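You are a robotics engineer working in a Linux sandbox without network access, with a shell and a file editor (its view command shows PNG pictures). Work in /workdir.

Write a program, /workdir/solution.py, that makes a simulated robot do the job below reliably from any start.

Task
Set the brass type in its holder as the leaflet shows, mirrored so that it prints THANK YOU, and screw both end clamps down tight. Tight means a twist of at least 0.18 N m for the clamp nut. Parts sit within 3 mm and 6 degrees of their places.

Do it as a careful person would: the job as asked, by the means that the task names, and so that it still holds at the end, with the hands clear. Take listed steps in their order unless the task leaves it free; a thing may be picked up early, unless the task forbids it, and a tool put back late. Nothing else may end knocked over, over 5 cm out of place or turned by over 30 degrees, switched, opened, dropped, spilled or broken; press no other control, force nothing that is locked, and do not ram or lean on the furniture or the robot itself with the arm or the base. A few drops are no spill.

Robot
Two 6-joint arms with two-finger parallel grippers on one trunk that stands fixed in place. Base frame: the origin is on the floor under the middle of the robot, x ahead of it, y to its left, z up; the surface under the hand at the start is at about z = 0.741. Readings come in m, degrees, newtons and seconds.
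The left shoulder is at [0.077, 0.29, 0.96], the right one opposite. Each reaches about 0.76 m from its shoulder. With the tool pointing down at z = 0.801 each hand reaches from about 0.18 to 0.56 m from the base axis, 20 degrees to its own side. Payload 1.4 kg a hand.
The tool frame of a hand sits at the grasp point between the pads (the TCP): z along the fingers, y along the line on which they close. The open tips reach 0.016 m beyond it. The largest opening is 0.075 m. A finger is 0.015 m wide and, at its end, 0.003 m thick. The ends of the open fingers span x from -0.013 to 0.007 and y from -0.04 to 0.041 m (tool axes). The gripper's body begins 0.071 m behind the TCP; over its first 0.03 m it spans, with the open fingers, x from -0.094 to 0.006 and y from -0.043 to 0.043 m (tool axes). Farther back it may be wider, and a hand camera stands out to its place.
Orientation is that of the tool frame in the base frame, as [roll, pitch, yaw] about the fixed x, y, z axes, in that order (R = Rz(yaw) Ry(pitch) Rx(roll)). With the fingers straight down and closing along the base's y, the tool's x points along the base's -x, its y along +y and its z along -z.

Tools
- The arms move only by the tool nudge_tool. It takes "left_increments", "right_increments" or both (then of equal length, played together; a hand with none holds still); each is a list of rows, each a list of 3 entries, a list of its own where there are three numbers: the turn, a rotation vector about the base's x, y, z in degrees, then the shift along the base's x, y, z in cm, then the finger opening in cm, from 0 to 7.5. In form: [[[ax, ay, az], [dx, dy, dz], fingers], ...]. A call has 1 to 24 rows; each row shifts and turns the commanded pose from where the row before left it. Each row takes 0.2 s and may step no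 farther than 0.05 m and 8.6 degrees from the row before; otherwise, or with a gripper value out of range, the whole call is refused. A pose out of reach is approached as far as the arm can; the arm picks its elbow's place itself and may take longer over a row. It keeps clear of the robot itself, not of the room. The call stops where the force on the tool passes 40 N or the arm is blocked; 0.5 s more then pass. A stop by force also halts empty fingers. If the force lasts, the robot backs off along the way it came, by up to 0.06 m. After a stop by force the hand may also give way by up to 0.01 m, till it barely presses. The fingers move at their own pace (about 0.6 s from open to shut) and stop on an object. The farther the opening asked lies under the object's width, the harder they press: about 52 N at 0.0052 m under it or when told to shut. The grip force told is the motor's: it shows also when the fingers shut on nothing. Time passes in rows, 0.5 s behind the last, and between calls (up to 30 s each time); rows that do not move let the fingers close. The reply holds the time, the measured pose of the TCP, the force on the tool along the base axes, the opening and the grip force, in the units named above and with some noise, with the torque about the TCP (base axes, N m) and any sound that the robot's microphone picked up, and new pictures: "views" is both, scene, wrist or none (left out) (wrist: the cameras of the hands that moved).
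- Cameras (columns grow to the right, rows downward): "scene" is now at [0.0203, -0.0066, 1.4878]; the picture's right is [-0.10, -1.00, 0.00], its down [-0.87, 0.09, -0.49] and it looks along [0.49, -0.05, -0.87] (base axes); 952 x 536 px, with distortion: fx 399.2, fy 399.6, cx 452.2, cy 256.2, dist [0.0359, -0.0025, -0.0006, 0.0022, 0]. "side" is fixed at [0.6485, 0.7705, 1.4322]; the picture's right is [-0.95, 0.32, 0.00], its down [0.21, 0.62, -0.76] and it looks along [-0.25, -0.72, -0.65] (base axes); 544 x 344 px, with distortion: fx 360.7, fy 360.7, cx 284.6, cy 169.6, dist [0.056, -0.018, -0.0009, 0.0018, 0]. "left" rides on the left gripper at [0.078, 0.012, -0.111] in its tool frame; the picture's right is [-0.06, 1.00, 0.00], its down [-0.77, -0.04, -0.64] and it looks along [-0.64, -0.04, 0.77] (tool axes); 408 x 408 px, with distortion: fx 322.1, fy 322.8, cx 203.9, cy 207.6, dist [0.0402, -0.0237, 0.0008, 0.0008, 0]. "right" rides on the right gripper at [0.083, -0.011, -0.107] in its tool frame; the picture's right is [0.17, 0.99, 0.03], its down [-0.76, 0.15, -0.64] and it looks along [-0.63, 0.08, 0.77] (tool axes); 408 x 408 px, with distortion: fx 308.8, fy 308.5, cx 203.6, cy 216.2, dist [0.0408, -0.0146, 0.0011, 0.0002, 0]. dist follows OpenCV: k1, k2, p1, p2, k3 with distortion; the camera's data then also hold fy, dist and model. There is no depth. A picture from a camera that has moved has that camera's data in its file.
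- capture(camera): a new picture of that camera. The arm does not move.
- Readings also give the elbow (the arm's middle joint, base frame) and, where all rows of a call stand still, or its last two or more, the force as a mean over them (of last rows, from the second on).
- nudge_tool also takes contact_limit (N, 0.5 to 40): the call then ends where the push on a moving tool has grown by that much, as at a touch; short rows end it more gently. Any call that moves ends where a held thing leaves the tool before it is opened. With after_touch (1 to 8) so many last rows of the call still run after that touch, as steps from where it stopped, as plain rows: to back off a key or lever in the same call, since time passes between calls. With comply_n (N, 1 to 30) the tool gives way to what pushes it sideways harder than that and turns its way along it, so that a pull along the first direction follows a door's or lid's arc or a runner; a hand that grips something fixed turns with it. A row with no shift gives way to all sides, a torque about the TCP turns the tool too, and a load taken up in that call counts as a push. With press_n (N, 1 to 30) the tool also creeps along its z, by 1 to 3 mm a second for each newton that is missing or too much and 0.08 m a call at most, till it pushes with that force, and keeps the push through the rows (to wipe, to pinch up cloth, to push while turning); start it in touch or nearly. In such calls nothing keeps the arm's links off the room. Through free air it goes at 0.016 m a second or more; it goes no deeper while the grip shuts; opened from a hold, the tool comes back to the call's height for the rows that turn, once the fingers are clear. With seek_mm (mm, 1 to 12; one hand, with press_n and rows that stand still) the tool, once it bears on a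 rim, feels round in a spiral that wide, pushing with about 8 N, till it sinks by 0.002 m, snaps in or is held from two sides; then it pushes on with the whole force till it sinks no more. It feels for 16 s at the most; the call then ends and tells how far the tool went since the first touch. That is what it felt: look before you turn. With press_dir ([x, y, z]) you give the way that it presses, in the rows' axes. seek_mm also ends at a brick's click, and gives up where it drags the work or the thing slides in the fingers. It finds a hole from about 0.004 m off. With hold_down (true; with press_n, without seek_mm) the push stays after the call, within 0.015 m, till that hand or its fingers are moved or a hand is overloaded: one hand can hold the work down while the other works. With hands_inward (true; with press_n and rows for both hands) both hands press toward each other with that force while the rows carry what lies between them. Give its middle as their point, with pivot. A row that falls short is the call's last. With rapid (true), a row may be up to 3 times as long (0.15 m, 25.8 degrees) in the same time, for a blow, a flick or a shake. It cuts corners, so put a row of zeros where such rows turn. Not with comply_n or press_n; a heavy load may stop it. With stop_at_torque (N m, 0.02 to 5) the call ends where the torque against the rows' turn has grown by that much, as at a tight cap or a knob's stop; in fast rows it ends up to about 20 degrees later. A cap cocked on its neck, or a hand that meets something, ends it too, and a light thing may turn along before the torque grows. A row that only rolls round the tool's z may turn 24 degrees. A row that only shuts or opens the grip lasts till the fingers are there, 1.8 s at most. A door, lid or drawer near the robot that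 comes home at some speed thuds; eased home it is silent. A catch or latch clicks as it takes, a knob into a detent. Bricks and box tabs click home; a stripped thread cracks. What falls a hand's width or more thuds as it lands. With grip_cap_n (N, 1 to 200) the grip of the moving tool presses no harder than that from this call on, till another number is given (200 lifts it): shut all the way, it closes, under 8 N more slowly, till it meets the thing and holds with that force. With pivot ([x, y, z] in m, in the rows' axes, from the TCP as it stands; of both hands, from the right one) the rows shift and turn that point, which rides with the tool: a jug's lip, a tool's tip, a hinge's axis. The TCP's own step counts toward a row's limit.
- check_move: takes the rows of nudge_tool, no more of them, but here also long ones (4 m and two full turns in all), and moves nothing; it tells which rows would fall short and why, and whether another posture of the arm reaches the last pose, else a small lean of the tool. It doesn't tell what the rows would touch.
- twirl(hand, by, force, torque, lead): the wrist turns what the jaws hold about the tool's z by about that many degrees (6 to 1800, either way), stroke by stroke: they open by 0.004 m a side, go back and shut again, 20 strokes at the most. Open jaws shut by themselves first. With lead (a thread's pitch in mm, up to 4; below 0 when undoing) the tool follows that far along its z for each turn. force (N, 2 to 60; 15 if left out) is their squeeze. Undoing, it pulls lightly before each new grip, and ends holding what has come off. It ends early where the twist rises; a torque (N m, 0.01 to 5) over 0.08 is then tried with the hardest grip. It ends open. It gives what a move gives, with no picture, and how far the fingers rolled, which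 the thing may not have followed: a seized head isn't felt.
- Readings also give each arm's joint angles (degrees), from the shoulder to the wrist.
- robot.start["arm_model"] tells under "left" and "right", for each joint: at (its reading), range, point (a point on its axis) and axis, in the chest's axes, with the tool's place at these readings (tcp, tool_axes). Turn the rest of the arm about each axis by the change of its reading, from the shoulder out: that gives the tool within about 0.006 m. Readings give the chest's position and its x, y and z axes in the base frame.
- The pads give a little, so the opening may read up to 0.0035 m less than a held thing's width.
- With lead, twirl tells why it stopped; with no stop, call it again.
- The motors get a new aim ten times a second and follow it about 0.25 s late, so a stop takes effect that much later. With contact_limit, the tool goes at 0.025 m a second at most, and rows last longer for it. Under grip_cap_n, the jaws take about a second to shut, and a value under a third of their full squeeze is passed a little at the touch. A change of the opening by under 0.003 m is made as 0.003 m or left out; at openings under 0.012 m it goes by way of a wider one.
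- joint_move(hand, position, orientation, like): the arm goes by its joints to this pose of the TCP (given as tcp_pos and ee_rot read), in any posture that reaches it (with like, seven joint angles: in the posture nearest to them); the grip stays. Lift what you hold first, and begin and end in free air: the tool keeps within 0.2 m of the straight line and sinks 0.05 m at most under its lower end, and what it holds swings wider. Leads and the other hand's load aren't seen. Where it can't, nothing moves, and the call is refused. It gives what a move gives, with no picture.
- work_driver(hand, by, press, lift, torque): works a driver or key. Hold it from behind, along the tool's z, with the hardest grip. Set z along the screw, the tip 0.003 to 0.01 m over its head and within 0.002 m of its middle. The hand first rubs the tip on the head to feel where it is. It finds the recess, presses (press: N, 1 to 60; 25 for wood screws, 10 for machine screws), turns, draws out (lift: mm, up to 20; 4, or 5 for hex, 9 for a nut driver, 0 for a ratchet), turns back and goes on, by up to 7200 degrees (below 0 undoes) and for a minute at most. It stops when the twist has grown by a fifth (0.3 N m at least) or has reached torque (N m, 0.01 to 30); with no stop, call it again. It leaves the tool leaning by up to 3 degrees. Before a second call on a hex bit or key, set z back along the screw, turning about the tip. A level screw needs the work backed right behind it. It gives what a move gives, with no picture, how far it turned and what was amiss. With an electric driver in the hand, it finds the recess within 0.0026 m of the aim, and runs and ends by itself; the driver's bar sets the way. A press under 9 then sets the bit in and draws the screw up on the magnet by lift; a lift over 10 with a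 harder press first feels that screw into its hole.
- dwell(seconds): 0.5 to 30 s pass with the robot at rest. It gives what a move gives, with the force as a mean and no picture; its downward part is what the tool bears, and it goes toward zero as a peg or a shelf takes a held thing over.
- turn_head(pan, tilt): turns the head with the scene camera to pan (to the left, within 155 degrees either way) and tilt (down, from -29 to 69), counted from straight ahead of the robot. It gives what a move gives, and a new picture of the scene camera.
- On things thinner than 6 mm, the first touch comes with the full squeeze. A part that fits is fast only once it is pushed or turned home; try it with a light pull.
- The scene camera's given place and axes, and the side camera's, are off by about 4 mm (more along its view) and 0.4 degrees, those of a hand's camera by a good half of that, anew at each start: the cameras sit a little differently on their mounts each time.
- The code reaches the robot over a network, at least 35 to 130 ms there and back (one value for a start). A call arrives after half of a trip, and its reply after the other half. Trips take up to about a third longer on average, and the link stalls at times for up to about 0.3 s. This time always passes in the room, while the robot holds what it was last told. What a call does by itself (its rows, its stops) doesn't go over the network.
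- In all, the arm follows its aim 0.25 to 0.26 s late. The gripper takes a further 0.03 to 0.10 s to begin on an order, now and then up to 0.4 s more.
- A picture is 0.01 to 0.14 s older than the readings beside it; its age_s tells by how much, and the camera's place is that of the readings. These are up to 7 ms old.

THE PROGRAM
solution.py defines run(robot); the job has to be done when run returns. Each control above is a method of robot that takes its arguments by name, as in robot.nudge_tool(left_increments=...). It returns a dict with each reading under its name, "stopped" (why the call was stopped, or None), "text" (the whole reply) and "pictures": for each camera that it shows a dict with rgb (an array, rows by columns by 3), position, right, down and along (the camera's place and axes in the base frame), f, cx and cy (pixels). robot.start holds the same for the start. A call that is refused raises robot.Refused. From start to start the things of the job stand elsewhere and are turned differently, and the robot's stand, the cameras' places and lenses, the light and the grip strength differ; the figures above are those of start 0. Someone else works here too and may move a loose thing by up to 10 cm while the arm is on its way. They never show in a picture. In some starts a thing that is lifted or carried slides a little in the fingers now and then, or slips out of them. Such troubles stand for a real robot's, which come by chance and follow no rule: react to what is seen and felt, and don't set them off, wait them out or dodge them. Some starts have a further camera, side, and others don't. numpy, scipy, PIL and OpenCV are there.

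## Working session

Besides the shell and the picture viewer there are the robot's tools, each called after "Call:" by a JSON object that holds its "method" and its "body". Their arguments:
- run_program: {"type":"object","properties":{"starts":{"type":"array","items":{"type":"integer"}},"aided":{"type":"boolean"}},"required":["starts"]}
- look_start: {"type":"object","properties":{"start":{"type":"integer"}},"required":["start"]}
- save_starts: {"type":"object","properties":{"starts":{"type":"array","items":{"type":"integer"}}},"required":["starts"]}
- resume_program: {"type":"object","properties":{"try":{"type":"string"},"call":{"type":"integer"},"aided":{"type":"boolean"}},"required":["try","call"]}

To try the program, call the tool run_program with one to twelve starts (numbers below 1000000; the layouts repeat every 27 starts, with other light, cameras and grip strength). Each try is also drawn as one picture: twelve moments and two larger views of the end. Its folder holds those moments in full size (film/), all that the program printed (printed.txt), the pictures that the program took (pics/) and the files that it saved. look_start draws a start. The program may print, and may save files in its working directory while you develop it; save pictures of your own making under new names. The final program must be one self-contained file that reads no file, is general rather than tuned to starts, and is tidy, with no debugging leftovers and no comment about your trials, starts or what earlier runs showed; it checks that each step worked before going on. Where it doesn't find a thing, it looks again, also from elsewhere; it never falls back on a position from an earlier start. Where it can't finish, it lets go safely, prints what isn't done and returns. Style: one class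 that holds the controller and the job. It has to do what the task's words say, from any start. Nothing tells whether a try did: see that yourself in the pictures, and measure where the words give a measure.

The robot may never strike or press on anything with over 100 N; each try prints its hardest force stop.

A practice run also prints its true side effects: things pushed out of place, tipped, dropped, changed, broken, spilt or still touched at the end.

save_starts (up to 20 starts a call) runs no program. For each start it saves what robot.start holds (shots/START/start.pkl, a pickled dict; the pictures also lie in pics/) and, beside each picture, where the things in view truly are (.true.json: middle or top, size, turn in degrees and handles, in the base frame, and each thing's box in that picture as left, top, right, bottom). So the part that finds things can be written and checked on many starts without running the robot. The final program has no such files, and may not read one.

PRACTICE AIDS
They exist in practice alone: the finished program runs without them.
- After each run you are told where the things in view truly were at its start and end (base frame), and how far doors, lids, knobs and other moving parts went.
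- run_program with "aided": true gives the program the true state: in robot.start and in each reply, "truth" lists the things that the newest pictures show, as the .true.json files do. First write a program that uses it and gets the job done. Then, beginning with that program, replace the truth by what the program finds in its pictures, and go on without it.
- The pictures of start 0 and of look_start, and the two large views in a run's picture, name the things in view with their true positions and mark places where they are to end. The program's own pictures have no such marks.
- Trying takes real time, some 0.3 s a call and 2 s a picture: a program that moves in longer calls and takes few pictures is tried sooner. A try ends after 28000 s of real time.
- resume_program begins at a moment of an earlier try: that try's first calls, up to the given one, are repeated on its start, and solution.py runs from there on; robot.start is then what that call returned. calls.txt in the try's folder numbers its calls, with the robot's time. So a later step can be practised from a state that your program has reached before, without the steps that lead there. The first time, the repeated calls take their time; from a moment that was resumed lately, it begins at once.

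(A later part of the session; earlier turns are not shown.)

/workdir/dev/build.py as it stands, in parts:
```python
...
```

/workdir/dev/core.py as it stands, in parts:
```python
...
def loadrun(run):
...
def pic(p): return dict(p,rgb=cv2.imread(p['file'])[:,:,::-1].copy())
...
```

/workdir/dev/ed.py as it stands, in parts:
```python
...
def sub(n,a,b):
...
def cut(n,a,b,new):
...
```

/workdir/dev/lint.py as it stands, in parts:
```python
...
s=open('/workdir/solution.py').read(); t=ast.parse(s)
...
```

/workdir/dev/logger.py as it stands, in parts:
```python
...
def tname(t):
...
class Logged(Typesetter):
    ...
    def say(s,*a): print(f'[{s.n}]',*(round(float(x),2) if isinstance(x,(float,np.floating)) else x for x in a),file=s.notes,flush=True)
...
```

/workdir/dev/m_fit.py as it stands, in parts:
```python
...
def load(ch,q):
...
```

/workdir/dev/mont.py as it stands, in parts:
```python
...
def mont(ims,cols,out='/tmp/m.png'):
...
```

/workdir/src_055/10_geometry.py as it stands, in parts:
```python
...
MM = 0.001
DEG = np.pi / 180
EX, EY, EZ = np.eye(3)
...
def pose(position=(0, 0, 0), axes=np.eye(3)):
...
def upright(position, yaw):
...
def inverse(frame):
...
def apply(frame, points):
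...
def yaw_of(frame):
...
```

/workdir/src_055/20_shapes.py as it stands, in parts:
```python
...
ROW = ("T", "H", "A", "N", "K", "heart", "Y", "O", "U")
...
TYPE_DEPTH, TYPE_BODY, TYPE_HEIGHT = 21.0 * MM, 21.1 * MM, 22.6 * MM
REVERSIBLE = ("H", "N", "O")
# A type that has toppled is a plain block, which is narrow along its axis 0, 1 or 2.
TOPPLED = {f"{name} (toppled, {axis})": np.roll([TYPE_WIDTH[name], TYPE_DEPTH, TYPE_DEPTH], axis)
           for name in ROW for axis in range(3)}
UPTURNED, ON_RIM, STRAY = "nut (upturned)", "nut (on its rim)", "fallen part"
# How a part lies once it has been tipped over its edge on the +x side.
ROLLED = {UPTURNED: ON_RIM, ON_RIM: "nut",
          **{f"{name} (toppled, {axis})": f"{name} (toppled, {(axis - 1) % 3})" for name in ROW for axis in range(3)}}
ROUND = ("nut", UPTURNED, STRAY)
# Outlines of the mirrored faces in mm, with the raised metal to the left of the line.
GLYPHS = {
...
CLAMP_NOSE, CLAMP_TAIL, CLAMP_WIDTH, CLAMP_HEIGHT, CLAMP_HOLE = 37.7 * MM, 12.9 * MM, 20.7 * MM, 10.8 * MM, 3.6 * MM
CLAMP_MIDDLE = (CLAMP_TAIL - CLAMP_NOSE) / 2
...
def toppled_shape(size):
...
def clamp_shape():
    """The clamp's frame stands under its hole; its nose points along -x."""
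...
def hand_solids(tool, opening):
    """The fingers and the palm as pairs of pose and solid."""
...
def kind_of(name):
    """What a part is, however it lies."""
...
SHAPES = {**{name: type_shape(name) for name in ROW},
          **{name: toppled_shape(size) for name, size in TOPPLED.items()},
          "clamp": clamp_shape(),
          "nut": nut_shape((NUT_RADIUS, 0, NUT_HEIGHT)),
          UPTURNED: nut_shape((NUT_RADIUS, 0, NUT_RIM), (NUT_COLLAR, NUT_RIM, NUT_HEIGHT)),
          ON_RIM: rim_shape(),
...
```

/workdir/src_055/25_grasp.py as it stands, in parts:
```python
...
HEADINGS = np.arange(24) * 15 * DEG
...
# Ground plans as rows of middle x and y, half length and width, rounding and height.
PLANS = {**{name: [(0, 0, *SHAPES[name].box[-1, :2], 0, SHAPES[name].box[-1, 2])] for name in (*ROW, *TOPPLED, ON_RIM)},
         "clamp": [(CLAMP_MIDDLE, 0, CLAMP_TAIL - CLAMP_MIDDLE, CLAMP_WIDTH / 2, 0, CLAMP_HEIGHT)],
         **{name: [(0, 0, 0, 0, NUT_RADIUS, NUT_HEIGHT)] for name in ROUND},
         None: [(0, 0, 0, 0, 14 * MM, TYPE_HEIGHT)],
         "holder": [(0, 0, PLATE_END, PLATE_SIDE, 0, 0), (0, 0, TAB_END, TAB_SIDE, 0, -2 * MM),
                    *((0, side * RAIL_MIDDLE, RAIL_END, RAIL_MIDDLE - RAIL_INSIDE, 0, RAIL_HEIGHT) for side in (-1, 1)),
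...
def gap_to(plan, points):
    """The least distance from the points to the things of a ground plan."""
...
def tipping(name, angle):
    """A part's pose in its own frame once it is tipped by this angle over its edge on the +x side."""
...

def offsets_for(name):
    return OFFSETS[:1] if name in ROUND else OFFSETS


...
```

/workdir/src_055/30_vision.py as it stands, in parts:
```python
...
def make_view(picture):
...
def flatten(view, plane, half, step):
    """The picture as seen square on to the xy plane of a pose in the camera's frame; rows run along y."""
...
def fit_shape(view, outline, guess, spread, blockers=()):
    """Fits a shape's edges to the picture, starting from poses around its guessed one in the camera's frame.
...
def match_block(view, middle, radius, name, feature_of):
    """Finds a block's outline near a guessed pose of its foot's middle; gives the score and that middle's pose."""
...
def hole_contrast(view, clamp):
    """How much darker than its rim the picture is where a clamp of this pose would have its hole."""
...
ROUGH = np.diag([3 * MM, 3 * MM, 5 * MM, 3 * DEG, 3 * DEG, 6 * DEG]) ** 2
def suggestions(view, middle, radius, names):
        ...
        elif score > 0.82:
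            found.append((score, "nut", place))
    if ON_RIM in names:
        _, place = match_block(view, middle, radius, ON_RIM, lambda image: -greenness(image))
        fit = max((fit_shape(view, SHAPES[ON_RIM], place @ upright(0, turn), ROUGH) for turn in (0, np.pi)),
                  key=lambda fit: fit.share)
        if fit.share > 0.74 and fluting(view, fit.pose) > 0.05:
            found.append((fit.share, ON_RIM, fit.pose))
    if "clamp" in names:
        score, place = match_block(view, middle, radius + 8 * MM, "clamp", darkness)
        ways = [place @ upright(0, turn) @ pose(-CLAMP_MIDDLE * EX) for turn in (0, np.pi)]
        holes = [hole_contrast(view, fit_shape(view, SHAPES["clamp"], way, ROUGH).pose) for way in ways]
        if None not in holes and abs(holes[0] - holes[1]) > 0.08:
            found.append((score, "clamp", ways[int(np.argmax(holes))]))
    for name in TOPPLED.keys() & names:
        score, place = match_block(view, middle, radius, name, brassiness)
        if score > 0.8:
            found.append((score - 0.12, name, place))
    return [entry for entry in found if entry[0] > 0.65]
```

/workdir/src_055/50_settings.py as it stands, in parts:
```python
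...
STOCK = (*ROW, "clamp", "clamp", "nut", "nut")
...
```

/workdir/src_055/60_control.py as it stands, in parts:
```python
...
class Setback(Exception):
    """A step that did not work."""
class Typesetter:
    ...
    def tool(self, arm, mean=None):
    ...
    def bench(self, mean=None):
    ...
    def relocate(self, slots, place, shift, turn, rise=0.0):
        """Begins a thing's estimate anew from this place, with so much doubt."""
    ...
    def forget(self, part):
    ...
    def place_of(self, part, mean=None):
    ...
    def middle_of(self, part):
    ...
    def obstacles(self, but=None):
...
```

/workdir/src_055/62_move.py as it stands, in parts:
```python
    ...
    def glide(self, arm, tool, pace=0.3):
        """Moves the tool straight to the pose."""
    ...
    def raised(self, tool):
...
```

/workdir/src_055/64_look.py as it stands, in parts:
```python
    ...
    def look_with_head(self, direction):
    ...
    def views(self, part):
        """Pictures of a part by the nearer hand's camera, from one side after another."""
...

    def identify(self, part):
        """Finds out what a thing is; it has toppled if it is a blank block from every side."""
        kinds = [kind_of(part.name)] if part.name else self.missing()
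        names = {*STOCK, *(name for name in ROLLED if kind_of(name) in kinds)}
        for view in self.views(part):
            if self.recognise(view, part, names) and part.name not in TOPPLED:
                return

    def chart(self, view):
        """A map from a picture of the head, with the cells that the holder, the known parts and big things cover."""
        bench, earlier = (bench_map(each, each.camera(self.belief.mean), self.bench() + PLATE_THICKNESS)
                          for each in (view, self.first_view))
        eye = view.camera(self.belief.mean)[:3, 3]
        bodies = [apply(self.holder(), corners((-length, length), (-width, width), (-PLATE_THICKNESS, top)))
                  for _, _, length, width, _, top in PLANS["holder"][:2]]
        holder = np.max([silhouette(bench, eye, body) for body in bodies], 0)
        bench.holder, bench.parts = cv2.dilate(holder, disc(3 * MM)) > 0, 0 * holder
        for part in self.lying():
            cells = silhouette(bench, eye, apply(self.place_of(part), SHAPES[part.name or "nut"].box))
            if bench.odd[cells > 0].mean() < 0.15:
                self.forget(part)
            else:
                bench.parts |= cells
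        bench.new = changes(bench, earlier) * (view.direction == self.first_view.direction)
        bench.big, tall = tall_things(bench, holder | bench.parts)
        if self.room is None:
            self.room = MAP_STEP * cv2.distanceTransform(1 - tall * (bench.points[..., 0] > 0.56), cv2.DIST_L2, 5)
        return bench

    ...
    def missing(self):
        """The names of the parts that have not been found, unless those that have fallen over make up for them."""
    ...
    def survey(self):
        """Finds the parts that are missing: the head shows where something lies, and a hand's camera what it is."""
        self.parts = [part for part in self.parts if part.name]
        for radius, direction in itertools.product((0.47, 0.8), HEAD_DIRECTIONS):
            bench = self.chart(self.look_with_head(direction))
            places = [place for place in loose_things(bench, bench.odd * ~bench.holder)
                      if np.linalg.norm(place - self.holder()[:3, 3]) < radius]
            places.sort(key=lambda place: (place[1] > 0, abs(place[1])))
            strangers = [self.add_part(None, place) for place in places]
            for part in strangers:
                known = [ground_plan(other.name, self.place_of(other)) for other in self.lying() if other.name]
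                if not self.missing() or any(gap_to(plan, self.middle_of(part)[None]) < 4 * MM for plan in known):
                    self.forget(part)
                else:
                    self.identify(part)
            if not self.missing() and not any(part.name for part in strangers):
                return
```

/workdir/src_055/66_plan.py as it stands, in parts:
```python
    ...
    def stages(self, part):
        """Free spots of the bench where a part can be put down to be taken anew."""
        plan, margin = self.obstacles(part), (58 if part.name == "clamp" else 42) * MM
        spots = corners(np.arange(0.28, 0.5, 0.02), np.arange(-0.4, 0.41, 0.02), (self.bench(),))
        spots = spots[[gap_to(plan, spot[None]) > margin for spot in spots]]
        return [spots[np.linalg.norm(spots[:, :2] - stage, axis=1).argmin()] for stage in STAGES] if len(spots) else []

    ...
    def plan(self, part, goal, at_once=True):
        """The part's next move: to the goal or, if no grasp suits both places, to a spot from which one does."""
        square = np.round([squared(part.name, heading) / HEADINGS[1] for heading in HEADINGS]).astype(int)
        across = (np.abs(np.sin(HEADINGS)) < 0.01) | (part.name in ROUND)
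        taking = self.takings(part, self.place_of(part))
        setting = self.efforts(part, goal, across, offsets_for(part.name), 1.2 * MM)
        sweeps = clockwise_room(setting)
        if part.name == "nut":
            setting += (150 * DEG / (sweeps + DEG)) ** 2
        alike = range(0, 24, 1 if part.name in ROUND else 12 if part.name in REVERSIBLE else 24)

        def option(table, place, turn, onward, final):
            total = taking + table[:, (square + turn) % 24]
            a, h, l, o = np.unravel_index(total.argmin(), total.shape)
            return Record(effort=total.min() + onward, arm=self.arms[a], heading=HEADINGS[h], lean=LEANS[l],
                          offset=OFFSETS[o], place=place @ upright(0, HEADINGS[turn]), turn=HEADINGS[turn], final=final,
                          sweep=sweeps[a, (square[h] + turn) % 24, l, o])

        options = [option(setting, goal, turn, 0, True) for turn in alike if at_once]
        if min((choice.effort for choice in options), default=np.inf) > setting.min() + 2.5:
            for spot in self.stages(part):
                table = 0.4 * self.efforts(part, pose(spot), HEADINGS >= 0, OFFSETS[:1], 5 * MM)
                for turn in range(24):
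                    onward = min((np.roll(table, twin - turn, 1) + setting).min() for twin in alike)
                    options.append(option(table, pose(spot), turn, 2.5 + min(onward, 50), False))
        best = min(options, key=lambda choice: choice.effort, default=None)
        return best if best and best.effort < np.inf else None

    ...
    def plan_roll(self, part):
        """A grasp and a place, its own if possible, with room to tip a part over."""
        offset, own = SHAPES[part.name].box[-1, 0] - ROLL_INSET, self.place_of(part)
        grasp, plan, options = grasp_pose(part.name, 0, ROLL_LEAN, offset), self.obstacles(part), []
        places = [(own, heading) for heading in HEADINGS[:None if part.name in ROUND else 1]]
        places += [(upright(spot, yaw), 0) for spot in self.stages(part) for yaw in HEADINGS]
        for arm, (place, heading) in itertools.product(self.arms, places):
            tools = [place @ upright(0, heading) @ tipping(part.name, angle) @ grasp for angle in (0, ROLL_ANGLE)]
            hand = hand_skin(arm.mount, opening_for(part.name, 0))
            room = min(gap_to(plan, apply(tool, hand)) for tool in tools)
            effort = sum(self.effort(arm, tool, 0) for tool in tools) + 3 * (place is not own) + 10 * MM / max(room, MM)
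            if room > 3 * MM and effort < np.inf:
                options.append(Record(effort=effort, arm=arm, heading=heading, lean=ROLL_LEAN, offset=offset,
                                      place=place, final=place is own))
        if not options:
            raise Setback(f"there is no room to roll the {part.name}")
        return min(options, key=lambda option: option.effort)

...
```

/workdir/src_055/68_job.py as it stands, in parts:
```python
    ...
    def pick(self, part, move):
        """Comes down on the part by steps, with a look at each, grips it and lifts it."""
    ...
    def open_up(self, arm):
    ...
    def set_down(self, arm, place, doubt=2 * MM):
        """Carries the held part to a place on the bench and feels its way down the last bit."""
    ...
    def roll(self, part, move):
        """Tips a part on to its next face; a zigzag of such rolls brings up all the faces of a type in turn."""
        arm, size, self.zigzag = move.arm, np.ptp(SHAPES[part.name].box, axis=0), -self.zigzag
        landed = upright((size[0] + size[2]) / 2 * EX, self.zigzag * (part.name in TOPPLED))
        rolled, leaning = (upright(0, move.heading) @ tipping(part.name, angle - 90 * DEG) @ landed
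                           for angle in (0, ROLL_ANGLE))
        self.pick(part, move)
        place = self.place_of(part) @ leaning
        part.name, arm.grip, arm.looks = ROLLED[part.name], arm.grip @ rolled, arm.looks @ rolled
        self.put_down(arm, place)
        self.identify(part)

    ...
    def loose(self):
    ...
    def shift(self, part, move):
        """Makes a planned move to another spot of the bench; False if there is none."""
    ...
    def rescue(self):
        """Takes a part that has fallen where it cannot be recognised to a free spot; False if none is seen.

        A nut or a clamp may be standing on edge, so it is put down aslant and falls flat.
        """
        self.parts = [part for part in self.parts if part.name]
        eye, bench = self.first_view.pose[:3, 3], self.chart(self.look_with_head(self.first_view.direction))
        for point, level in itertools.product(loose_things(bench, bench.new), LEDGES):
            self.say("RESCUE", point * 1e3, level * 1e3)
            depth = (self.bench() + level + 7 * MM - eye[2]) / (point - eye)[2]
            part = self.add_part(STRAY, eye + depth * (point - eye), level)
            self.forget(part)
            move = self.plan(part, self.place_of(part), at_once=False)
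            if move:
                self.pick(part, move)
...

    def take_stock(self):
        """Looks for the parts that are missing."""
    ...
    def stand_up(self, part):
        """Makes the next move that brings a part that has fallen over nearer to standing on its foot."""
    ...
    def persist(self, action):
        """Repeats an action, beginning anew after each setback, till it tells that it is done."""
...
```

View /tmp/m.png

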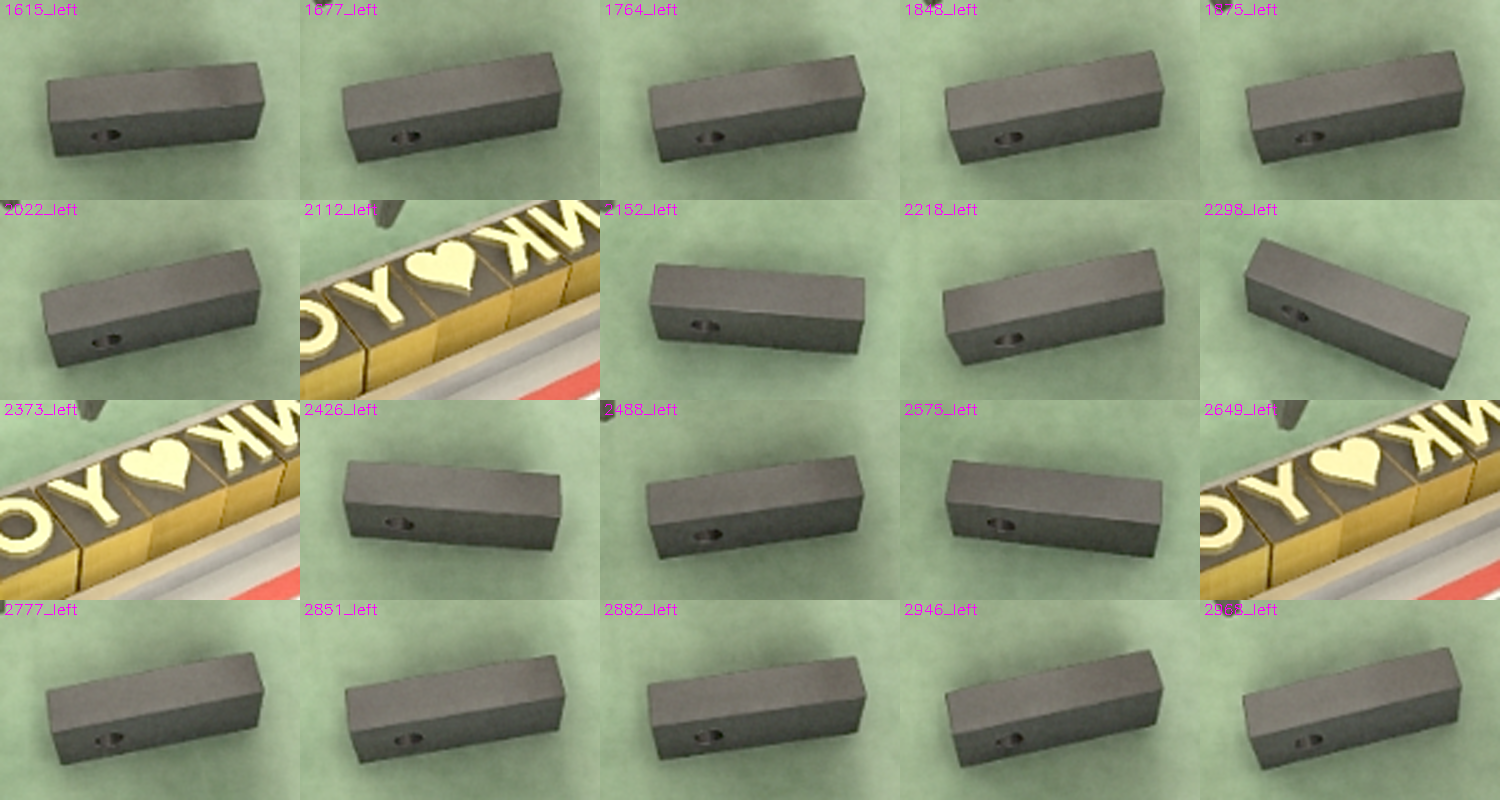

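```bash
cd /workdir/dev; cat ed.py; python3 - <<'E'
from ed import *
sub(20,'''REVERSIBLE = ("H", "N", "O")
''','')
sub(20,'''UPTURNED, ON_RIM, STRAY = "nut (upturned)", "nut (on its rim)", "fallen part"''','''UPTURNED, ON_RIM, ON_SIDE, STRAY = "nut (upturned)", "nut (on its rim)", "clamp (on its side)", "fallen part"''')
sub(20,'''ROLLED = {UPTURNED: ON_RIM, ON_RIM: "nut",''','''ROLLED = {UPTURNED: ON_RIM, ON_RIM: "nut", ON_SIDE: "clamp",''')
sub(20,'''ROUND = ("nut", UPTURNED, STRAY)
''','''ROUND, REVERSIBLE = ("nut", UPTURNED, STRAY), ("H", "N", "O", ON_SIDE)
''')
sub(20,'''          "clamp": clamp_shape(),
''','''          "clamp": clamp_shape(),
          ON_SIDE: toppled_shape(np.array([CLAMP_HEIGHT, CLAMP_NOSE + CLAMP_TAIL, CLAMP_WIDTH])),
''')
sub(25,'''PLANS = {**{name: [(0, 0, *SHAPES[name].box[-1, :2], 0, SHAPES[name].box[-1, 2])] for name in (*ROW, *TOPPLED, ON_RIM)},''',
'''PLANS = {**{name: [(0, 0, *SHAPES[name].box[-1, :2], 0, SHAPES[name].box[-1, 2])]
            for name in (*ROW, *TOPPLED, ON_RIM, ON_SIDE)},''')
sub(25,'''def offsets_for(name):''','''def alike_turns(name):
    """The turns, counted in headings, after which a part looks the same."""
    return range(0, 24, 1 if name in ROUND else 12 if name in REVERSIBLE else 24)


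def offsets_for(name):''')
sub(66,'''        alike = range(0, 24, 1 if part.name in ROUND else 12 if part.name in REVERSIBLE else 24)
''','''        alike = alike_turns(part.name)
''')
sub(66,'''[(own, heading) for heading in HEADINGS[:None if part.name in ROUND else 1]]''','''[(own, HEADINGS[turn]) for turn in alike_turns(part.name)]''')
sub(66,'''(58 if part.name == "clamp" else 42)''','''(58 if kind_of(part.name) == "clamp" else 42)''')
sub(68,'''        landed = upright((size[0] + size[2]) / 2 * EX, self.zigzag * (part.name in TOPPLED))
''','''        middle = upright((size[0] + size[2]) / 2 * EX, self.zigzag * (kind_of(part.name) != "nut"))
        landed = middle @ pose(-SHAPES[ROLLED[part.name]].box[::2].mean(0))
''')
sub(30,'''        holes = [hole_contrast(view, fit_shape(view, SHAPES["clamp"], way, ROUGH).pose) for way in ways]
        if None not in holes and abs(holes[0] - holes[1]) > 0.08:
            found.append((score, "clamp", ways[int(np.argmax(holes))]))
''','''        fits = [fit_shape(view, SHAPES["clamp"], way, ROUGH) for way in ways]
        holes = [hole_contrast(view, fit.pose) for fit in fits]
        rival, place = match_block(view, middle, radius + 8 * MM, ON_SIDE, darkness)
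        if rival + fit_shape(view, SHAPES[ON_SIDE], place, ROUGH).share > score + max(fit.share for fit in fits) + 0.05:
            found.append((rival, ON_SIDE, place))
        elif None not in holes and abs(holes[0] - holes[1]) > 0.08:
            found.append((score, "clamp", ways[int(np.argmax(holes))]))
''')
sub(30,'''    if "clamp" in names:''','''    if "clamp" in map(kind_of, names):''')
E
cat > x_side.py <<'E'
class G(Logged):
    def clamps(s): return [(t['centre'],t['yaw'],t['tilt']) for t in s.truth if tname(t)=='clamp']
    def recognise(s,view,part,names):
        s.log[-1].setdefault('rec',[]).append(dict(cam=view.camera(s.belief.mean),mid=pose(s.middle_of(part)),mount=view.arm.mount,width=view.arm.width,name=part.name))
        return super().recognise(view,part,names)
    def onside(s):
        c=[p for p in s.loose() if p.name=='clamp'][0]
        FLAT='clamp (flat)'; SHAPES[FLAT]=toppled_shape(np.array([CLAMP_WIDTH,CLAMP_NOSE+CLAMP_TAIL,CLAMP_HEIGHT])); PLANS[FLAT]=[(0,0,CLAMP_WIDTH/2,.0253,0,CLAMP_HEIGHT)]
        s.relocate(c.slots,upright(s.middle_of(c),yaw_of(s.place_of(c))+np.pi/2),1*MM,1*DEG); c.name=FLAT
        try:
            for k in range(4):
                move=s.plan_roll(c); arm=move.arm
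                if move.final: break
                s.shift(c,s.plan(c,move.place))
            s.pick(c,move)
            place=s.place_of(c)@tipping(FLAT,87*DEG)
            s.set_down(arm,place); s.open_up(arm)
            s.glide(arm,s.raised(s.tool(arm)))
        finally: s.forget(c)
        return True
    def mend(s):
        s.take_stock()
        s.say('STOCK',[(p.name,s.middle_of(p)[:2]*1e3) for p in s.parts if p.name and 'clamp' in p.name],s.missing(),s.clamps())
        if s.missing(): raise Setback('missing')
        odd=[p for p in s.loose() if p.name not in STOCK]
        if odd and s.scatter:
            s.scatter=False; rng=np.random.default_rng(s.n)
            for k in range(30):
                goal=upright((rng.uniform(.3,.62),rng.uniform(-.4,.4),s.bench()),rng.uniform(0,6.3))
                if gap_to(s.obstacles(odd[0]),apply(goal,SHAPES[ON_SIDE].box))<12*MM: continue
                m=s.plan(odd[0],goal)
                if m and m.final: s.shift(odd[0],m); s.forget(odd[0]); break
            return False
        if odd: s.stand_up(odd[0])
        return not odd
    def work(s):
        s.persist(s.prepare); s.persist(s.gather)
        for k in range(3):
            s.scatter=k>0; s.persist(s.onside); n=s.n; s.look_with_head((0,58)); a=[c[2] for c in s.clamps()]; ok=s.persist(s.mend); s.look_with_head((0,58)); print(a,ok,s.n-n,[c[2] for c in s.clamps()])
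        s.persist(s.advance); s.persist(s.stand_back); s.look_with_head((0,58))
JOB=G
E
cd ..; python3 dev/build.py; python3 dev/lint.py; cat dev/t_rec.py | head -40
```

```text
import glob
def F(n): return glob.glob(f'/workdir/src/{n}_*')[0]
def sub(n,a,b):
    s=open(F(n)).read(); assert s.count(a)>=1,(n,a); open(F(n),'w').write(s.replace(a,b))
def cut(n,a,b,new):
    s=open(F(n)).read(); i=s.index(a); j=s.index(b,i) if b else len(s); open(F(n),'w').write(s[:i]+new+s[j:])
unused ['__init__']
default never overridden holder mean
attrs never read set()
long [] debug []
from core import *
import os
out=[]
for r in sorted(glob.glob('/workdir/runs/'+sys.argv[1]+'_*')):
    L=loadrun(r.split('/')[-1])
    for e in L:
        for f in e['fits']:
            if f['tag'].startswith('recognise'):
                name=f['tag'][10:]; (h,p),=e['r']['pictures'].items(); v=make_view(pic(p)); v.blockers=hand_solids(e['mount'][h],e['width'][h]); cam=e['camera']
                mid=inverse(cam)@pose(apply(cam@f['pose'],(*PLANS[name][0][:2],0)))
                ks={'heart','T',kind_of(name)}
                names={kind_of(name),'nut',*(n for n in TOPPLED if kind_of(n) in ks)}
                fits=[(fit_shape(v,SHAPES[n],g,ROUGH).share,s,n) for s,n,g in suggestions(v,mid,.016,names)]
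                fits=sorted([(round(sh/2+s,2),n,round(s,2),round(sh,2)) for sh,s,n in fits if sh>.62],reverse=True)
                up=fit_shape(v,SHAPES[UPTURNED],match_nut(v,mid,.016)[1],ROUGH).share if name=='nut' else 0
                out.append((r[-11:],e['n'],name,fits,round(up,2)))
pickle.dump(out,open(f'/tmp/rec{sys.argv[2]}.pkl','wb'))
```

```bash
cd /workdir/dev; cat > t_side.py <<'E'
from core import *
np.set_printoptions(precision=2,suppress=True)
def scores(v,mid):
    score,place=match_block(v,mid,24*MM,'clamp',darkness)
    ways=[place@upright(0,t)@pose(-CLAMP_MIDDLE*EX) for t in (0,np.pi)]
    fits=[fit_shape(v,SHAPES['clamp'],w,ROUGH) for w in ways]
    rival,place=match_block(v,mid,24*MM,ON_SIDE,darkness)
    return score,max(f.share for f in fits),rival,fit_shape(v,SHAPES[ON_SIDE],place,ROUGH).share
rng=np.random.default_rng(0); A=[];C=[]
for r in sorted(glob.glob('/workdir/runs/055_*')):
    L=loadrun(r.split('/')[-1])
    for e in L:
        for f in e['fits']:
            if f['tag'].startswith('recognise'):
                name=f['tag'][10:]
                if name!='clamp' and rng.random()>.25: continue
                (h,p),=e['r']['pictures'].items(); v=make_view(pic(p)); v.blockers=hand_solids(e['mount'][h],e['width'][h]); cam=e['camera']
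                mid=inverse(cam)@pose(apply(cam@f['pose'],(*PLANS[name][0][:2],0))+rng.normal(size=3)*[4*MM,4*MM,2*MM])
                (A if name=='clamp' else C).append(scores(v,mid))
A=np.array(A);C=np.array(C)
d=lambda A:A[:,2]+A[:,3]-A[:,0]-A[:,1]
print('flat',len(A)); print(np.percentile(np.c_[A,d(A)],[0,10,50,90,100],axis=0))
print('other',len(C)); print(np.percentile(np.c_[C,d(C)],[0,10,50,90,100],axis=0))
B=[]
fs=sorted(glob.glob('../runs/056_start1205/pics/*_left.png')+glob.glob('../runs/056_start1205/pics/*_right.png'),key=lambda f:int(f.split('/')[-1].split('_')[0]))
for f in [f for f in fs if int(f.split('/')[-1].split('_')[0])>1610][::3]:
    p=json.load(open(f[:-4]+'.json')); p['file']=f
    if p['position'][2]<0.9: continue
    v=make_view(pic(p)); i=v.image
    m=((np.log((i[...,1]+8.)/(i[...,0]+8.))<0.09)&(i.mean(2)<110)).astype(np.uint8)
    n,l,st,c=cv2.connectedComponentsWithStats(m)
    k=[k for k in range(1,n) if 1500<st[k,4]<4000 and st[k,1]+st[k,3]<260 and st[k,1]>3]
    if len(k)!=1: continue
    ray=v.pose[:3,:3]@np.r_[(c[k[0]]-v.centre)/v.focal,1]; P=v.pose[:3,3]+ray*(0.742-v.pose[2,3])/ray[2]-.010*EZ
    mid=inverse(v.pose)@pose(P); s,pl=match_block(v,mid,24*MM,ON_SIDE,darkness); ft=fit_shape(v,SHAPES[ON_SIDE],pl,4*ROUGH)
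    if s<0.75: continue
    B.append(scores(v,mid))
B=np.array(B); print('side',len(B)); print(np.percentile(np.c_[B,d(B)],[0,10,25,50,90,100],axis=0))
E
time python3 t_side.py
```

```text
flat 27
[[ 0.79  0.84  0.55  0.36 -0.9 ]
 [ 0.82  0.94  0.59  0.41 -0.78]
 [ 0.89  0.97  0.72  0.63 -0.51]
 [ 0.92  0.99  0.81  0.73 -0.34]
 [ 0.94  1.    0.84  0.76 -0.21]]
other 44
[[ 0.37  0.3   0.35  0.31 -0.27]
 [ 0.38  0.37  0.38  0.37 -0.13]
 [ 0.47  0.47  0.42  0.45 -0.04]
 [ 0.54  0.56  0.5   0.56  0.07]
 [ 0.56  0.62  0.56  0.6   0.16]]
side 62
[[0.68 0.52 0.81 0.88 0.27]
 [0.69 0.59 0.82 0.92 0.33]
 [0.76 0.61 0.83 0.95 0.37]
 [0.78 0.65 0.85 0.98 0.41]
 [0.8  0.71 0.89 1.   0.47]
 [0.84 0.78 0.91 1.   0.61]]
real	0m47.893s
user	0m46.606s
sys	0m0.391s
```

```bash
cd /workdir/dev; python3 - <<'E'
from ed import *
sub(30,'max(fit.share for fit in fits) + 0.05:','max(fit.share for fit in fits):')
cut(64,'    def identify(self, part):','    def chart(','''    def identify(self, part):
        """Finds out what a thing is; it has toppled if it is a blank block from every side, or else stays nameless."""
        kinds = [kind_of(part.name)] if part.name else self.missing()
        names, known = {*STOCK, *(name for name in ROLLED if kind_of(name) in kinds)}, False
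        for view in self.views(part):
            known |= self.recognise(view, part, names)
            if known and part.name not in TOPPLED:
                return
        if not known:
            part.name = None

''')
cut(68,'        """Takes a part that has fallen where','        self.parts = [part','''        """Takes a part that has fallen where it cannot be recognised to a free spot; False if none is seen."""
''')
cut(68,'            move = self.plan(part, self.place_of(part), at_once=False)','        return False\n\n    def take_stock','''            if self.shift(part, self.plan(part, self.place_of(part), at_once=False)):
                return True
''')
E
cd ..; grep -n "def recognise" -A24 src/64_look.py | tail -8; grep -n "def rescue" -A16 src/68_job.py;  python3 dev/build.py; python3 dev/lint.py
```

```text
108-        part.name = name
109-        self.relocate(part.slots, place, 20 * MM, 10 * DEG)
110-        self.note("recognise " + name, fit, fit.pose, view)
111-        return self.accept(view, part, fit)
112-
113-    def see_grip(self, arm, view):
114-        """Checks how the held part sits; it has slid if it is clearly neither as first seen nor as it then stood."""
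115-        axes, outline = np.kron(np.eye(2), arm.grip[:3, :3]), SHAPES[arm.held.name]
320:    def rescue(self):
321-        """Takes a part that has fallen where it cannot be recognised to a free spot; False if none is seen."""
322-        self.parts = [part for part in self.parts if part.name]
323-        eye, bench = self.first_view.pose[:3, 3], self.chart(self.look_with_head(self.first_view.direction))
324-        for point, level in itertools.product(loose_things(bench, bench.new), LEDGES):
325-            self.say("RESCUE", point * 1e3, level * 1e3)
326-            depth = (self.bench() + level + 7 * MM - eye[2]) / (point - eye)[2]
327-            part = self.add_part(STRAY, eye + depth * (point - eye), level)
328-            self.forget(part)
329-            if self.shift(part, self.plan(part, self.place_of(part), at_once=False)):
330-                return True
331-        return False
332-
333-    def take_stock(self):
334-        """Looks for the parts that are missing."""
335-        if self.missing():
336-            self.survey()
unused ['__init__']
default never overridden holder mean
attrs never read set()
long [] debug []
```

```bash
cd /workdir/dev; python3 - <<'E'
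from ed import *
cut(64,'    def identify(self, part):','    def chart(','''    def identify(self, part):
        """Finds out what a thing is; it has toppled if it is a blank block from every side."""
        kinds = [kind_of(part.name)] if part.name else self.missing()
        names = {*STOCK, *(name for name in ROLLED if kind_of(name) in kinds)}
        known = any(self.recognise(view, part, names) and part.name not in TOPPLED for view in self.views(part))
        if part.name in STOCK and not known:
            part.name = None

''')
E
cd ..; python3 dev/build.py; python3 dev/lint.py; python3 dev/build.py dev/x_side.py
```

```text
unused ['__init__']
default never overridden holder mean
attrs never read set()
long [] debug []
```

Call:
{"method": "run_program", "body": {"starts": [1205,1204,1200,1208,1211,1207], "aided": true}}

```text
start 1205: the program ran to its end; ended at 853 s after 558 calls; force stops 0; side effects: none; picture: runs/057_start1205/film.png
truly, at the start (base frame, m): letter t type middle [0.59, -0.015, 0.744], turned -92.0 degrees; letter h type middle [0.436, 0.405, 0.744], turned -6.0 degrees; letter a type middle [0.425, -0.01, 0.744], turned -72.0 degrees; letter n type middle [0.358, 0.242, 0.744], turned 49.0 degrees; letter k type middle [0.632, -0.097, 0.744], turned -86.0 degrees; heart type middle [0.611, -0.062, 0.744], turned 116.0 degrees; letter y type middle [0.419, 0.126, 0.744], turned 64.0 degrees; letter o type middle [0.467, -0.134, 0.744], turned 1.0 degrees; letter u type middle [0.622, 0.39, 0.744], turned -150.0 degrees; end clamp middle [0.547, -0.184, 0.738], turned 178.0 degrees; end clamp middle [0.693, -0.123, 0.738], turned -36.0 degrees; clamp nut middle [0.332, 0.128, 0.738], turned 9.0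 degrees; clamp nut middle [0.426, 0.073, 0.738], turned -16.0 degrees
truly, at the end (base frame, m): letter t type middle [0.59, -0.015, 0.744], turned -92.0 degrees; letter h type middle [0.436, 0.405, 0.744], turned -6.0 degrees; letter a type middle [0.425, -0.01, 0.744], turned -72.0 degrees; letter n type middle [0.358, 0.242, 0.744], turned 49.0 degrees; letter k type middle [0.632, -0.097, 0.744], turned -86.0 degrees; heart type middle [0.611, -0.062, 0.744], turned 116.0 degrees; letter y type middle [0.419, 0.126, 0.744], turned 64.0 degrees; letter o type middle [0.444, -0.088, 0.744], turned -1.0 degrees; letter u type middle [0.622, 0.39, 0.744], turned -150.0 degrees; end clamp middle [0.316, 0.014, 0.738], turned -149.0 degrees; end clamp middle [0.525, -0.046, 0.75], turned -90.0 degrees; clamp nut middle [0.332, 0.128, 0.738], turned 9.0 degrees; clamp nut middle [0.426, 0.073, 0.738], turned -16.0 degrees
[0, 90] True 71 [0, 180]
[90, 180] True 108 [0, 180]
[0, 90] True 103 [0, 0]
calls 558 pics 128 t 854 real 995 cpu 66

start 1204: the program ran to its end; ended at 651 s after 417 calls; force stops 0; side effects: none; picture: runs/057_start1204/film.png
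truly, at the start (base frame, m): letter t type middle [0.533, 0.342, 0.752], turned -50.0 degrees; letter h type middle [0.447, 0.2, 0.752], turned 169.0 degrees; letter a type middle [0.371, 0.108, 0.752], turned 94.0 degrees; letter n type middle [0.592, -0.194, 0.752], turned 162.0 degrees; letter k type middle [0.527, -0.057, 0.752], turned 24.0 degrees; heart type middle [0.321, -0.265, 0.752], turned 175.0 degrees; letter y type middle [0.538, 0.17, 0.752], turned -63.0 degrees; letter o type middle [0.352, -0.051, 0.752], turned -169.0 degrees; letter u type middle [0.372, 0.044, 0.752], turned -93.0 degrees; end clamp middle [0.509, -0.405, 0.745], turned 145.0 degrees; end clamp middle [0.299, 0.14, 0.745], turned 89.0 degrees; clamp nut middle [0.35, -0.091, 0.746], turned 53.0 degrees; clamp nut middle [0.461, -0.328, 0.746], turned 38.0 degrees
truly, at the end (base frame, m): letter t type middle [0.533, 0.342, 0.752], turned -50.0 degrees; letter h type middle [0.447, 0.2, 0.752], turned 169.0 degrees; letter a type middle [0.371, 0.108, 0.752], turned 94.0 degrees; letter n type middle [0.592, -0.194, 0.752], turned 162.0 degrees; letter k type middle [0.527, -0.057, 0.752], turned 24.0 degrees; heart type middle [0.321, -0.265, 0.752], turned 175.0 degrees; letter y type middle [0.538, 0.17, 0.752], turned -63.0 degrees; letter o type middle [0.352, -0.051, 0.752], turned -169.0 degrees; letter u type middle [0.372, 0.044, 0.752], turned -93.0 degrees; end clamp middle [0.45, -0.125, 0.757], turned -92.0 degrees; end clamp middle [0.308, 0.142, 0.745], turned 84.0 degrees; clamp nut middle [0.35, -0.091, 0.746], turned 53.0 degrees; clamp nut middle [0.448, -0.329, 0.746], turned 36.0 degrees; glitter jar middle [0.626, -0.604, 0.768], turned -88.0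 degrees
[90, 0] True 41 [180, 0]
Setback: stopped in row 7 (left hand): the held thing left the tool; the commanded pose is now the measured one
[0, 0] True 14 [0, 0]
[90, 0] True 133 [0, 0]
calls 417 pics 101 t 651 real 762 cpu 52

start 1200: the program ran to its end; ended at 957 s after 616 calls; force stops 0; side effects: none; picture: runs/057_start1200/film.png
truly, at the start (base frame, m): letter t type middle [0.465, -0.002, 0.749], turned 127.0 degrees; letter h type middle [0.706, 0.021, 0.749], turned 133.0 degrees; letter a type middle [0.384, -0.001, 0.749], turned -121.0 degrees; letter n type middle [0.651, 0.283, 0.749], turned -75.0 degrees; letter k type middle [0.555, -0.167, 0.749], turned -80.0 degrees; heart type middle [0.645, 0.146, 0.749], turned -129.0 degrees; letter y type middle [0.418, 0.298, 0.749], turned 111.0 degrees; letter o type middle [0.513, -0.305, 0.749], turned 126.0 degrees; letter u type middle [0.6, 0.299, 0.749], turned -168.0 degrees; end clamp middle [0.505, -0.398, 0.742], turned 85.0 degrees; end clamp middle [0.453, 0.083, 0.742], turned -151.0 degrees; clamp nut middle [0.486, 0.373, 0.743], turned 103.0 degrees; clamp nut middle [0.394, -0.21, 0.743], turned 157.0 degrees
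truly, at the end (base frame, m): letter t type middle [0.465, -0.002, 0.749], turned 127.0 degrees; letter h type middle [0.322, -0.005, 0.749], turned 76.0 degrees; letter a type middle [0.384, -0.001, 0.749], turned -121.0 degrees; letter n type middle [0.651, 0.283, 0.749], turned -75.0 degrees; letter k type middle [0.555, -0.167, 0.749], turned -80.0 degrees; heart type middle [0.645, 0.146, 0.749], turned -129.0 degrees; letter y type middle [0.418, 0.298, 0.749], turned 111.0 degrees; letter o type middle [0.513, -0.305, 0.749], turned 126.0 degrees; letter u type middle [0.6, 0.299, 0.749], turned -168.0 degrees; end clamp middle [0.361, 0.329, 0.742], turned -132.0 degrees; end clamp middle [0.536, -0.092, 0.754], turned -95.0 degrees; clamp nut middle [0.486, 0.373, 0.743], turned 103.0 degrees; clamp nut middle [0.394, -0.21, 0.743], turned 157.0 degrees
[90, 0] True 68 [180, 0]
[180, 90] True 112 [180, 180]
[90, 180] True 75 [0, 180]
calls 616 pics 136 t 957 real 1086 cpu 71

start 1208: the program ran to its end; ended at 919 s after 599 calls; force stops 0; side effects: none; picture: runs/057_start1208/film.png
truly, at the start (base frame, m): letter t type middle [0.453, -0.308, 0.742], turned -101.0 degrees; letter h type middle [0.446, 0.489, 0.742], turned 116.0 degrees; letter a type middle [0.442, -0.098, 0.742], turned -41.0 degrees; letter n type middle [0.334, -0.048, 0.742], turned 179.0 degrees; letter k type middle [0.448, 0.268, 0.742], turned -8.0 degrees; heart type middle [0.492, 0.226, 0.742], turned 162.0 degrees; letter y type middle [0.522, 0.32, 0.742], turned 108.0 degrees; letter o type middle [0.236, 0.11, 0.742], turned -54.0 degrees; letter u type middle [0.346, -0.203, 0.742], turned -39.0 degrees; end clamp middle [0.357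, 0.148, 0.736], turned -138.0 degrees; end clamp middle [0.547, 0.098, 0.736], turned -117.0 degrees; clamp nut middle [0.494, -0.18, 0.737], turned -166.0 degrees; clamp nut middle [0.558, 0.002, 0.737], turned 138.0 degrees
truly, at the end (base frame, m): letter t type middle [0.453, -0.308, 0.742], turned -101.0 degrees; letter h type middle [0.446, 0.489, 0.742], turned 116.0 degrees; letter a type middle [0.442, -0.098, 0.742], turned -41.0 degrees; letter n type middle [0.334, -0.048, 0.742], turned 179.0 degrees; letter k type middle [0.448, 0.268, 0.742], turned -8.0 degrees; heart type middle [0.492, 0.226, 0.742], turned 162.0 degrees; letter y type middle [0.522, 0.32, 0.742], turned 108.0 degrees; letter o type middle [0.236, 0.11, 0.742], turned -54.0 degrees; letter u type middle [0.346, -0.203, 0.742], turned -39.0 degrees; end clamp middle [0.465, -0.025, 0.748], turned -85.0 degrees; end clamp middle [0.345, 0.238, 0.736], turned -146.0 degrees; clamp nut middle [0.494, -0.18, 0.737], turned -166.0 degrees; clamp nut middle [0.558, 0.002, 0.737], turned 138.0 degrees; leaflet middle [0.664, 0.36, 0.863], turned -84.0 degrees
Setback: stopped in row 9 (left hand): the held thing left the tool; the commanded pose is now the measured one
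Setback: the clamp (on its side) was not gripped
[90, 0] True 66 [180, 0]
Setback: stopped in row 8 (left hand): the held thing left the tool; the commanded pose is now the measured one
[180, 90] True 126 [180, 180]
[90, 180] True 108 [0, 180]
calls 599 pics 138 t 919 real 1040 cpu 58

start 1211: the program ran to its end; ended at 666 s after 447 calls; force stops 0; side effects: none; picture: runs/057_start1211/film.png
truly, at the start (base frame, m): letter t type middle [0.375, 0.173, 0.742], turned 96.0 degrees; letter h type middle [0.548, -0.246, 0.742], turned -71.0 degrees; letter a type middle [0.577, 0.301, 0.742], turned -83.0 degrees; letter n type middle [0.551, 0.078, 0.742], turned 105.0 degrees; letter k type middle [0.371, 0.1, 0.742], turned 180.0 degrees; heart type middle [0.58, -0.174, 0.742], turned 165.0 degrees; letter y type middle [0.62, 0.081, 0.742], turned -7.0 degrees; letter o type middle [0.641, -0.249, 0.742], turned -142.0 degrees; letter u type middle [0.614, 0.165, 0.742], turned -112.0 degrees; end clamp middle [0.619, -0.324, 0.736], turned -119.0 degrees; end clamp middle [0.454, 0.33, 0.736], turned -12.0 degrees; clamp nut middle [0.39, 0.006, 0.736], turned 145.0 degrees; clamp nut middle [0.375, -0.18, 0.736], turned -27.0 degrees; glitter jar middle [0.695, -0.521, 0.751], turned -93.0 degrees
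truly, at the end (base frame, m): letter t type middle [0.375, 0.173, 0.742], turned 96.0 degrees; letter h type middle [0.548, -0.246, 0.742], turned -71.0 degrees; letter a type middle [0.577, 0.301, 0.742], turned -83.0 degrees; letter n type middle [0.551, 0.078, 0.742], turned 105.0 degrees; letter k type middle [0.371, 0.1, 0.742], turned 180.0 degrees; heart type middle [0.58, -0.174, 0.742], turned 165.0 degrees; letter y type middle [0.62, 0.081, 0.742], turned -7.0 degrees; letter o type middle [0.641, -0.249, 0.742], turned -142.0 degrees; letter u type middle [0.614, 0.165, 0.742], turned -112.0 degrees; end clamp middle [0.48, -0.058, 0.748], turned -87.0 degrees; end clamp middle [0.409, 0.355, 0.736], turned -143.0 degrees; clamp nut middle [0.39, 0.006, 0.736], turned 145.0 degrees; clamp nut middle [0.375, -0.18, 0.736], turned -27.0 degrees
[90, 0] True 41 [180, 0]
[180, 90] True 76 [180, 180]
[90, 180] True 104 [0, 180]
calls 447 pics 108 t 666 real 777 cpu 46

start 1207: the program ran to its end; ended at 778 s after 490 calls; force stops 0; side effects: none; picture: runs/057_start1207/film.png
truly, at the start (base frame, m): letter t type middle [0.516, -0.186, 0.758], turned -96.0 degrees; letter h type middle [0.568, 0.42, 0.758], turned 157.0 degrees; letter a type middle [0.523, 0.33, 0.758], turned -74.0 degrees; letter n type middle [0.405, 0.328, 0.758], turned 40.0 degrees; letter k type middle [0.623, -0.06, 0.758], turned 69.0 degrees; heart type middle [0.394, 0.145, 0.758], turned 166.0 degrees; letter y type middle [0.408, 0.034, 0.758], turned 151.0 degrees; letter o type middle [0.612, 0.012, 0.758], turned 138.0 degrees; letter u type middle [0.538, -0.095, 0.758], turned 150.0 degrees; end clamp middle [0.359, -0.141, 0.752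], turned -96.0 degrees; end clamp middle [0.624, 0.397, 0.752], turned 50.0 degrees; clamp nut middle [0.553, 0.132, 0.753], turned -99.0 degrees; clamp nut middle [0.438, -0.067, 0.753], turned 13.0 degrees
truly, at the end (base frame, m): letter t type middle [0.516, -0.186, 0.758], turned -96.0 degrees; letter h type middle [0.568, 0.42, 0.758], turned 157.0 degrees; letter a type middle [0.523, 0.33, 0.758], turned -74.0 degrees; letter n type middle [0.405, 0.328, 0.758], turned 40.0 degrees; letter k type middle [0.623, -0.06, 0.758], turned 69.0 degrees; heart type middle [0.394, 0.145, 0.758], turned 166.0 degrees; letter y type middle [0.408, 0.034, 0.758], turned 151.0 degrees; letter o type middle [0.317, 0.003, 0.758], turned 46.0 degrees; letter u type middle [0.538, -0.095, 0.758], turned 150.0 degrees; end clamp middle [0.39, -0.211, 0.752], turned -146.0 degrees; end clamp middle [0.508, 0.038, 0.764], turned -88.0 degrees; clamp nut middle [0.553, 0.132, 0.753], turned -99.0 degrees; clamp nut middle [0.438, -0.067, 0.753], turned 13.0 degrees
[90, 0] True 41 [180, 0]
[180, 90] True 77 [180, 0]
[90, 0] True 105 [0, 0]
calls 490 pics 117 t 778 real 917 cpu 54
```

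```bash
cd /workdir; python3 dev/build.py; cd dev; cat > t_face.py <<'E'
from core import *
ims={0:[],180:[]}
for r in sorted(glob.glob('/workdir/runs/057_*')):
    L=loadrun(r.split('/')[-1]); got={0:0,180:0}
    for e in L:
        for f in e['fits']:
            if f['tag'] in('track clamp',) and f['share']>.85:
                (h,p),=e['r']['pictures'].items(); P=e['camera']@f['pose']
                ts=[t for t in e['r']['truth'] if tname(t)=='clamp' and np.linalg.norm(np.array(t['centre'][:2])-P[:2,3])<.03]
                if not ts or ts[0]['tilt'] not in ims or got[ts[0]['tilt']]>=2: continue
                got[ts[0]['tilt']]+=1
                v=make_view(pic(p)); im,_,_=flatten(v,f['pose']@pose((CLAMP_MIDDLE,0,CLAMP_HEIGHT)),(.036,.02),.0002)
                ims[ts[0]['tilt']].append((255*(im.clip(0,255)/255)**.6).astype(np.uint8)[:,:,::-1].copy())
for k in ims:
    for i in ims[k]: cv2.putText(i,str(k),(3,14),0,0.5,(255,0,255),1)
print({k:len(v) for k,v in ims.items()})
mont(ims[0][:8]+ims[180][:12],4)
E
python3 t_face.py; grep -h "SETBACK" -B3 ../runs/057_start1208/notes.txt | cut -c1-200
```

```text
{0: 11, 180: 7}
[91]     fit grip 0.98 64 [-0.3 -0.1  0.  -0.5 -0.6  0.2]
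[91]   moved by closing [-0.3  0.  -0.   0.1  0.   0.1]
[92] STOPPED stopped in row 9 (left hand): the held thing left the tool; the commanded pose is now the measured one
[92] SETBACK stopped in row 9 (left hand): the held thing left the tool; the commanded pose is now the measured one
--
[171]      lower [-1.   0.5 -0.6] [ 0.1  0.3 -0.  -0.1  0.4 -0.1]
[171]   grasp error [ 0.8 -0.8 -0.1 -0.   0.8 -0.1]
[172]   width 0.0 50.6
[172] SETBACK the clamp (on its side) was not gripped
--
[322]     fit grip 1.00 59 [-1.7 -0.  -1.6  0.7 -6.1  0. ]
[322]   moved by closing [-1.4  0.4 -0.  -0.   0.  -0.2]
[323] STOPPED stopped in row 8 (left hand): the held thing left the tool; the commanded pose is now the measured one
[323] SETBACK stopped in row 8 (left hand): the held thing left the tool; the commanded pose is now the measured one
```

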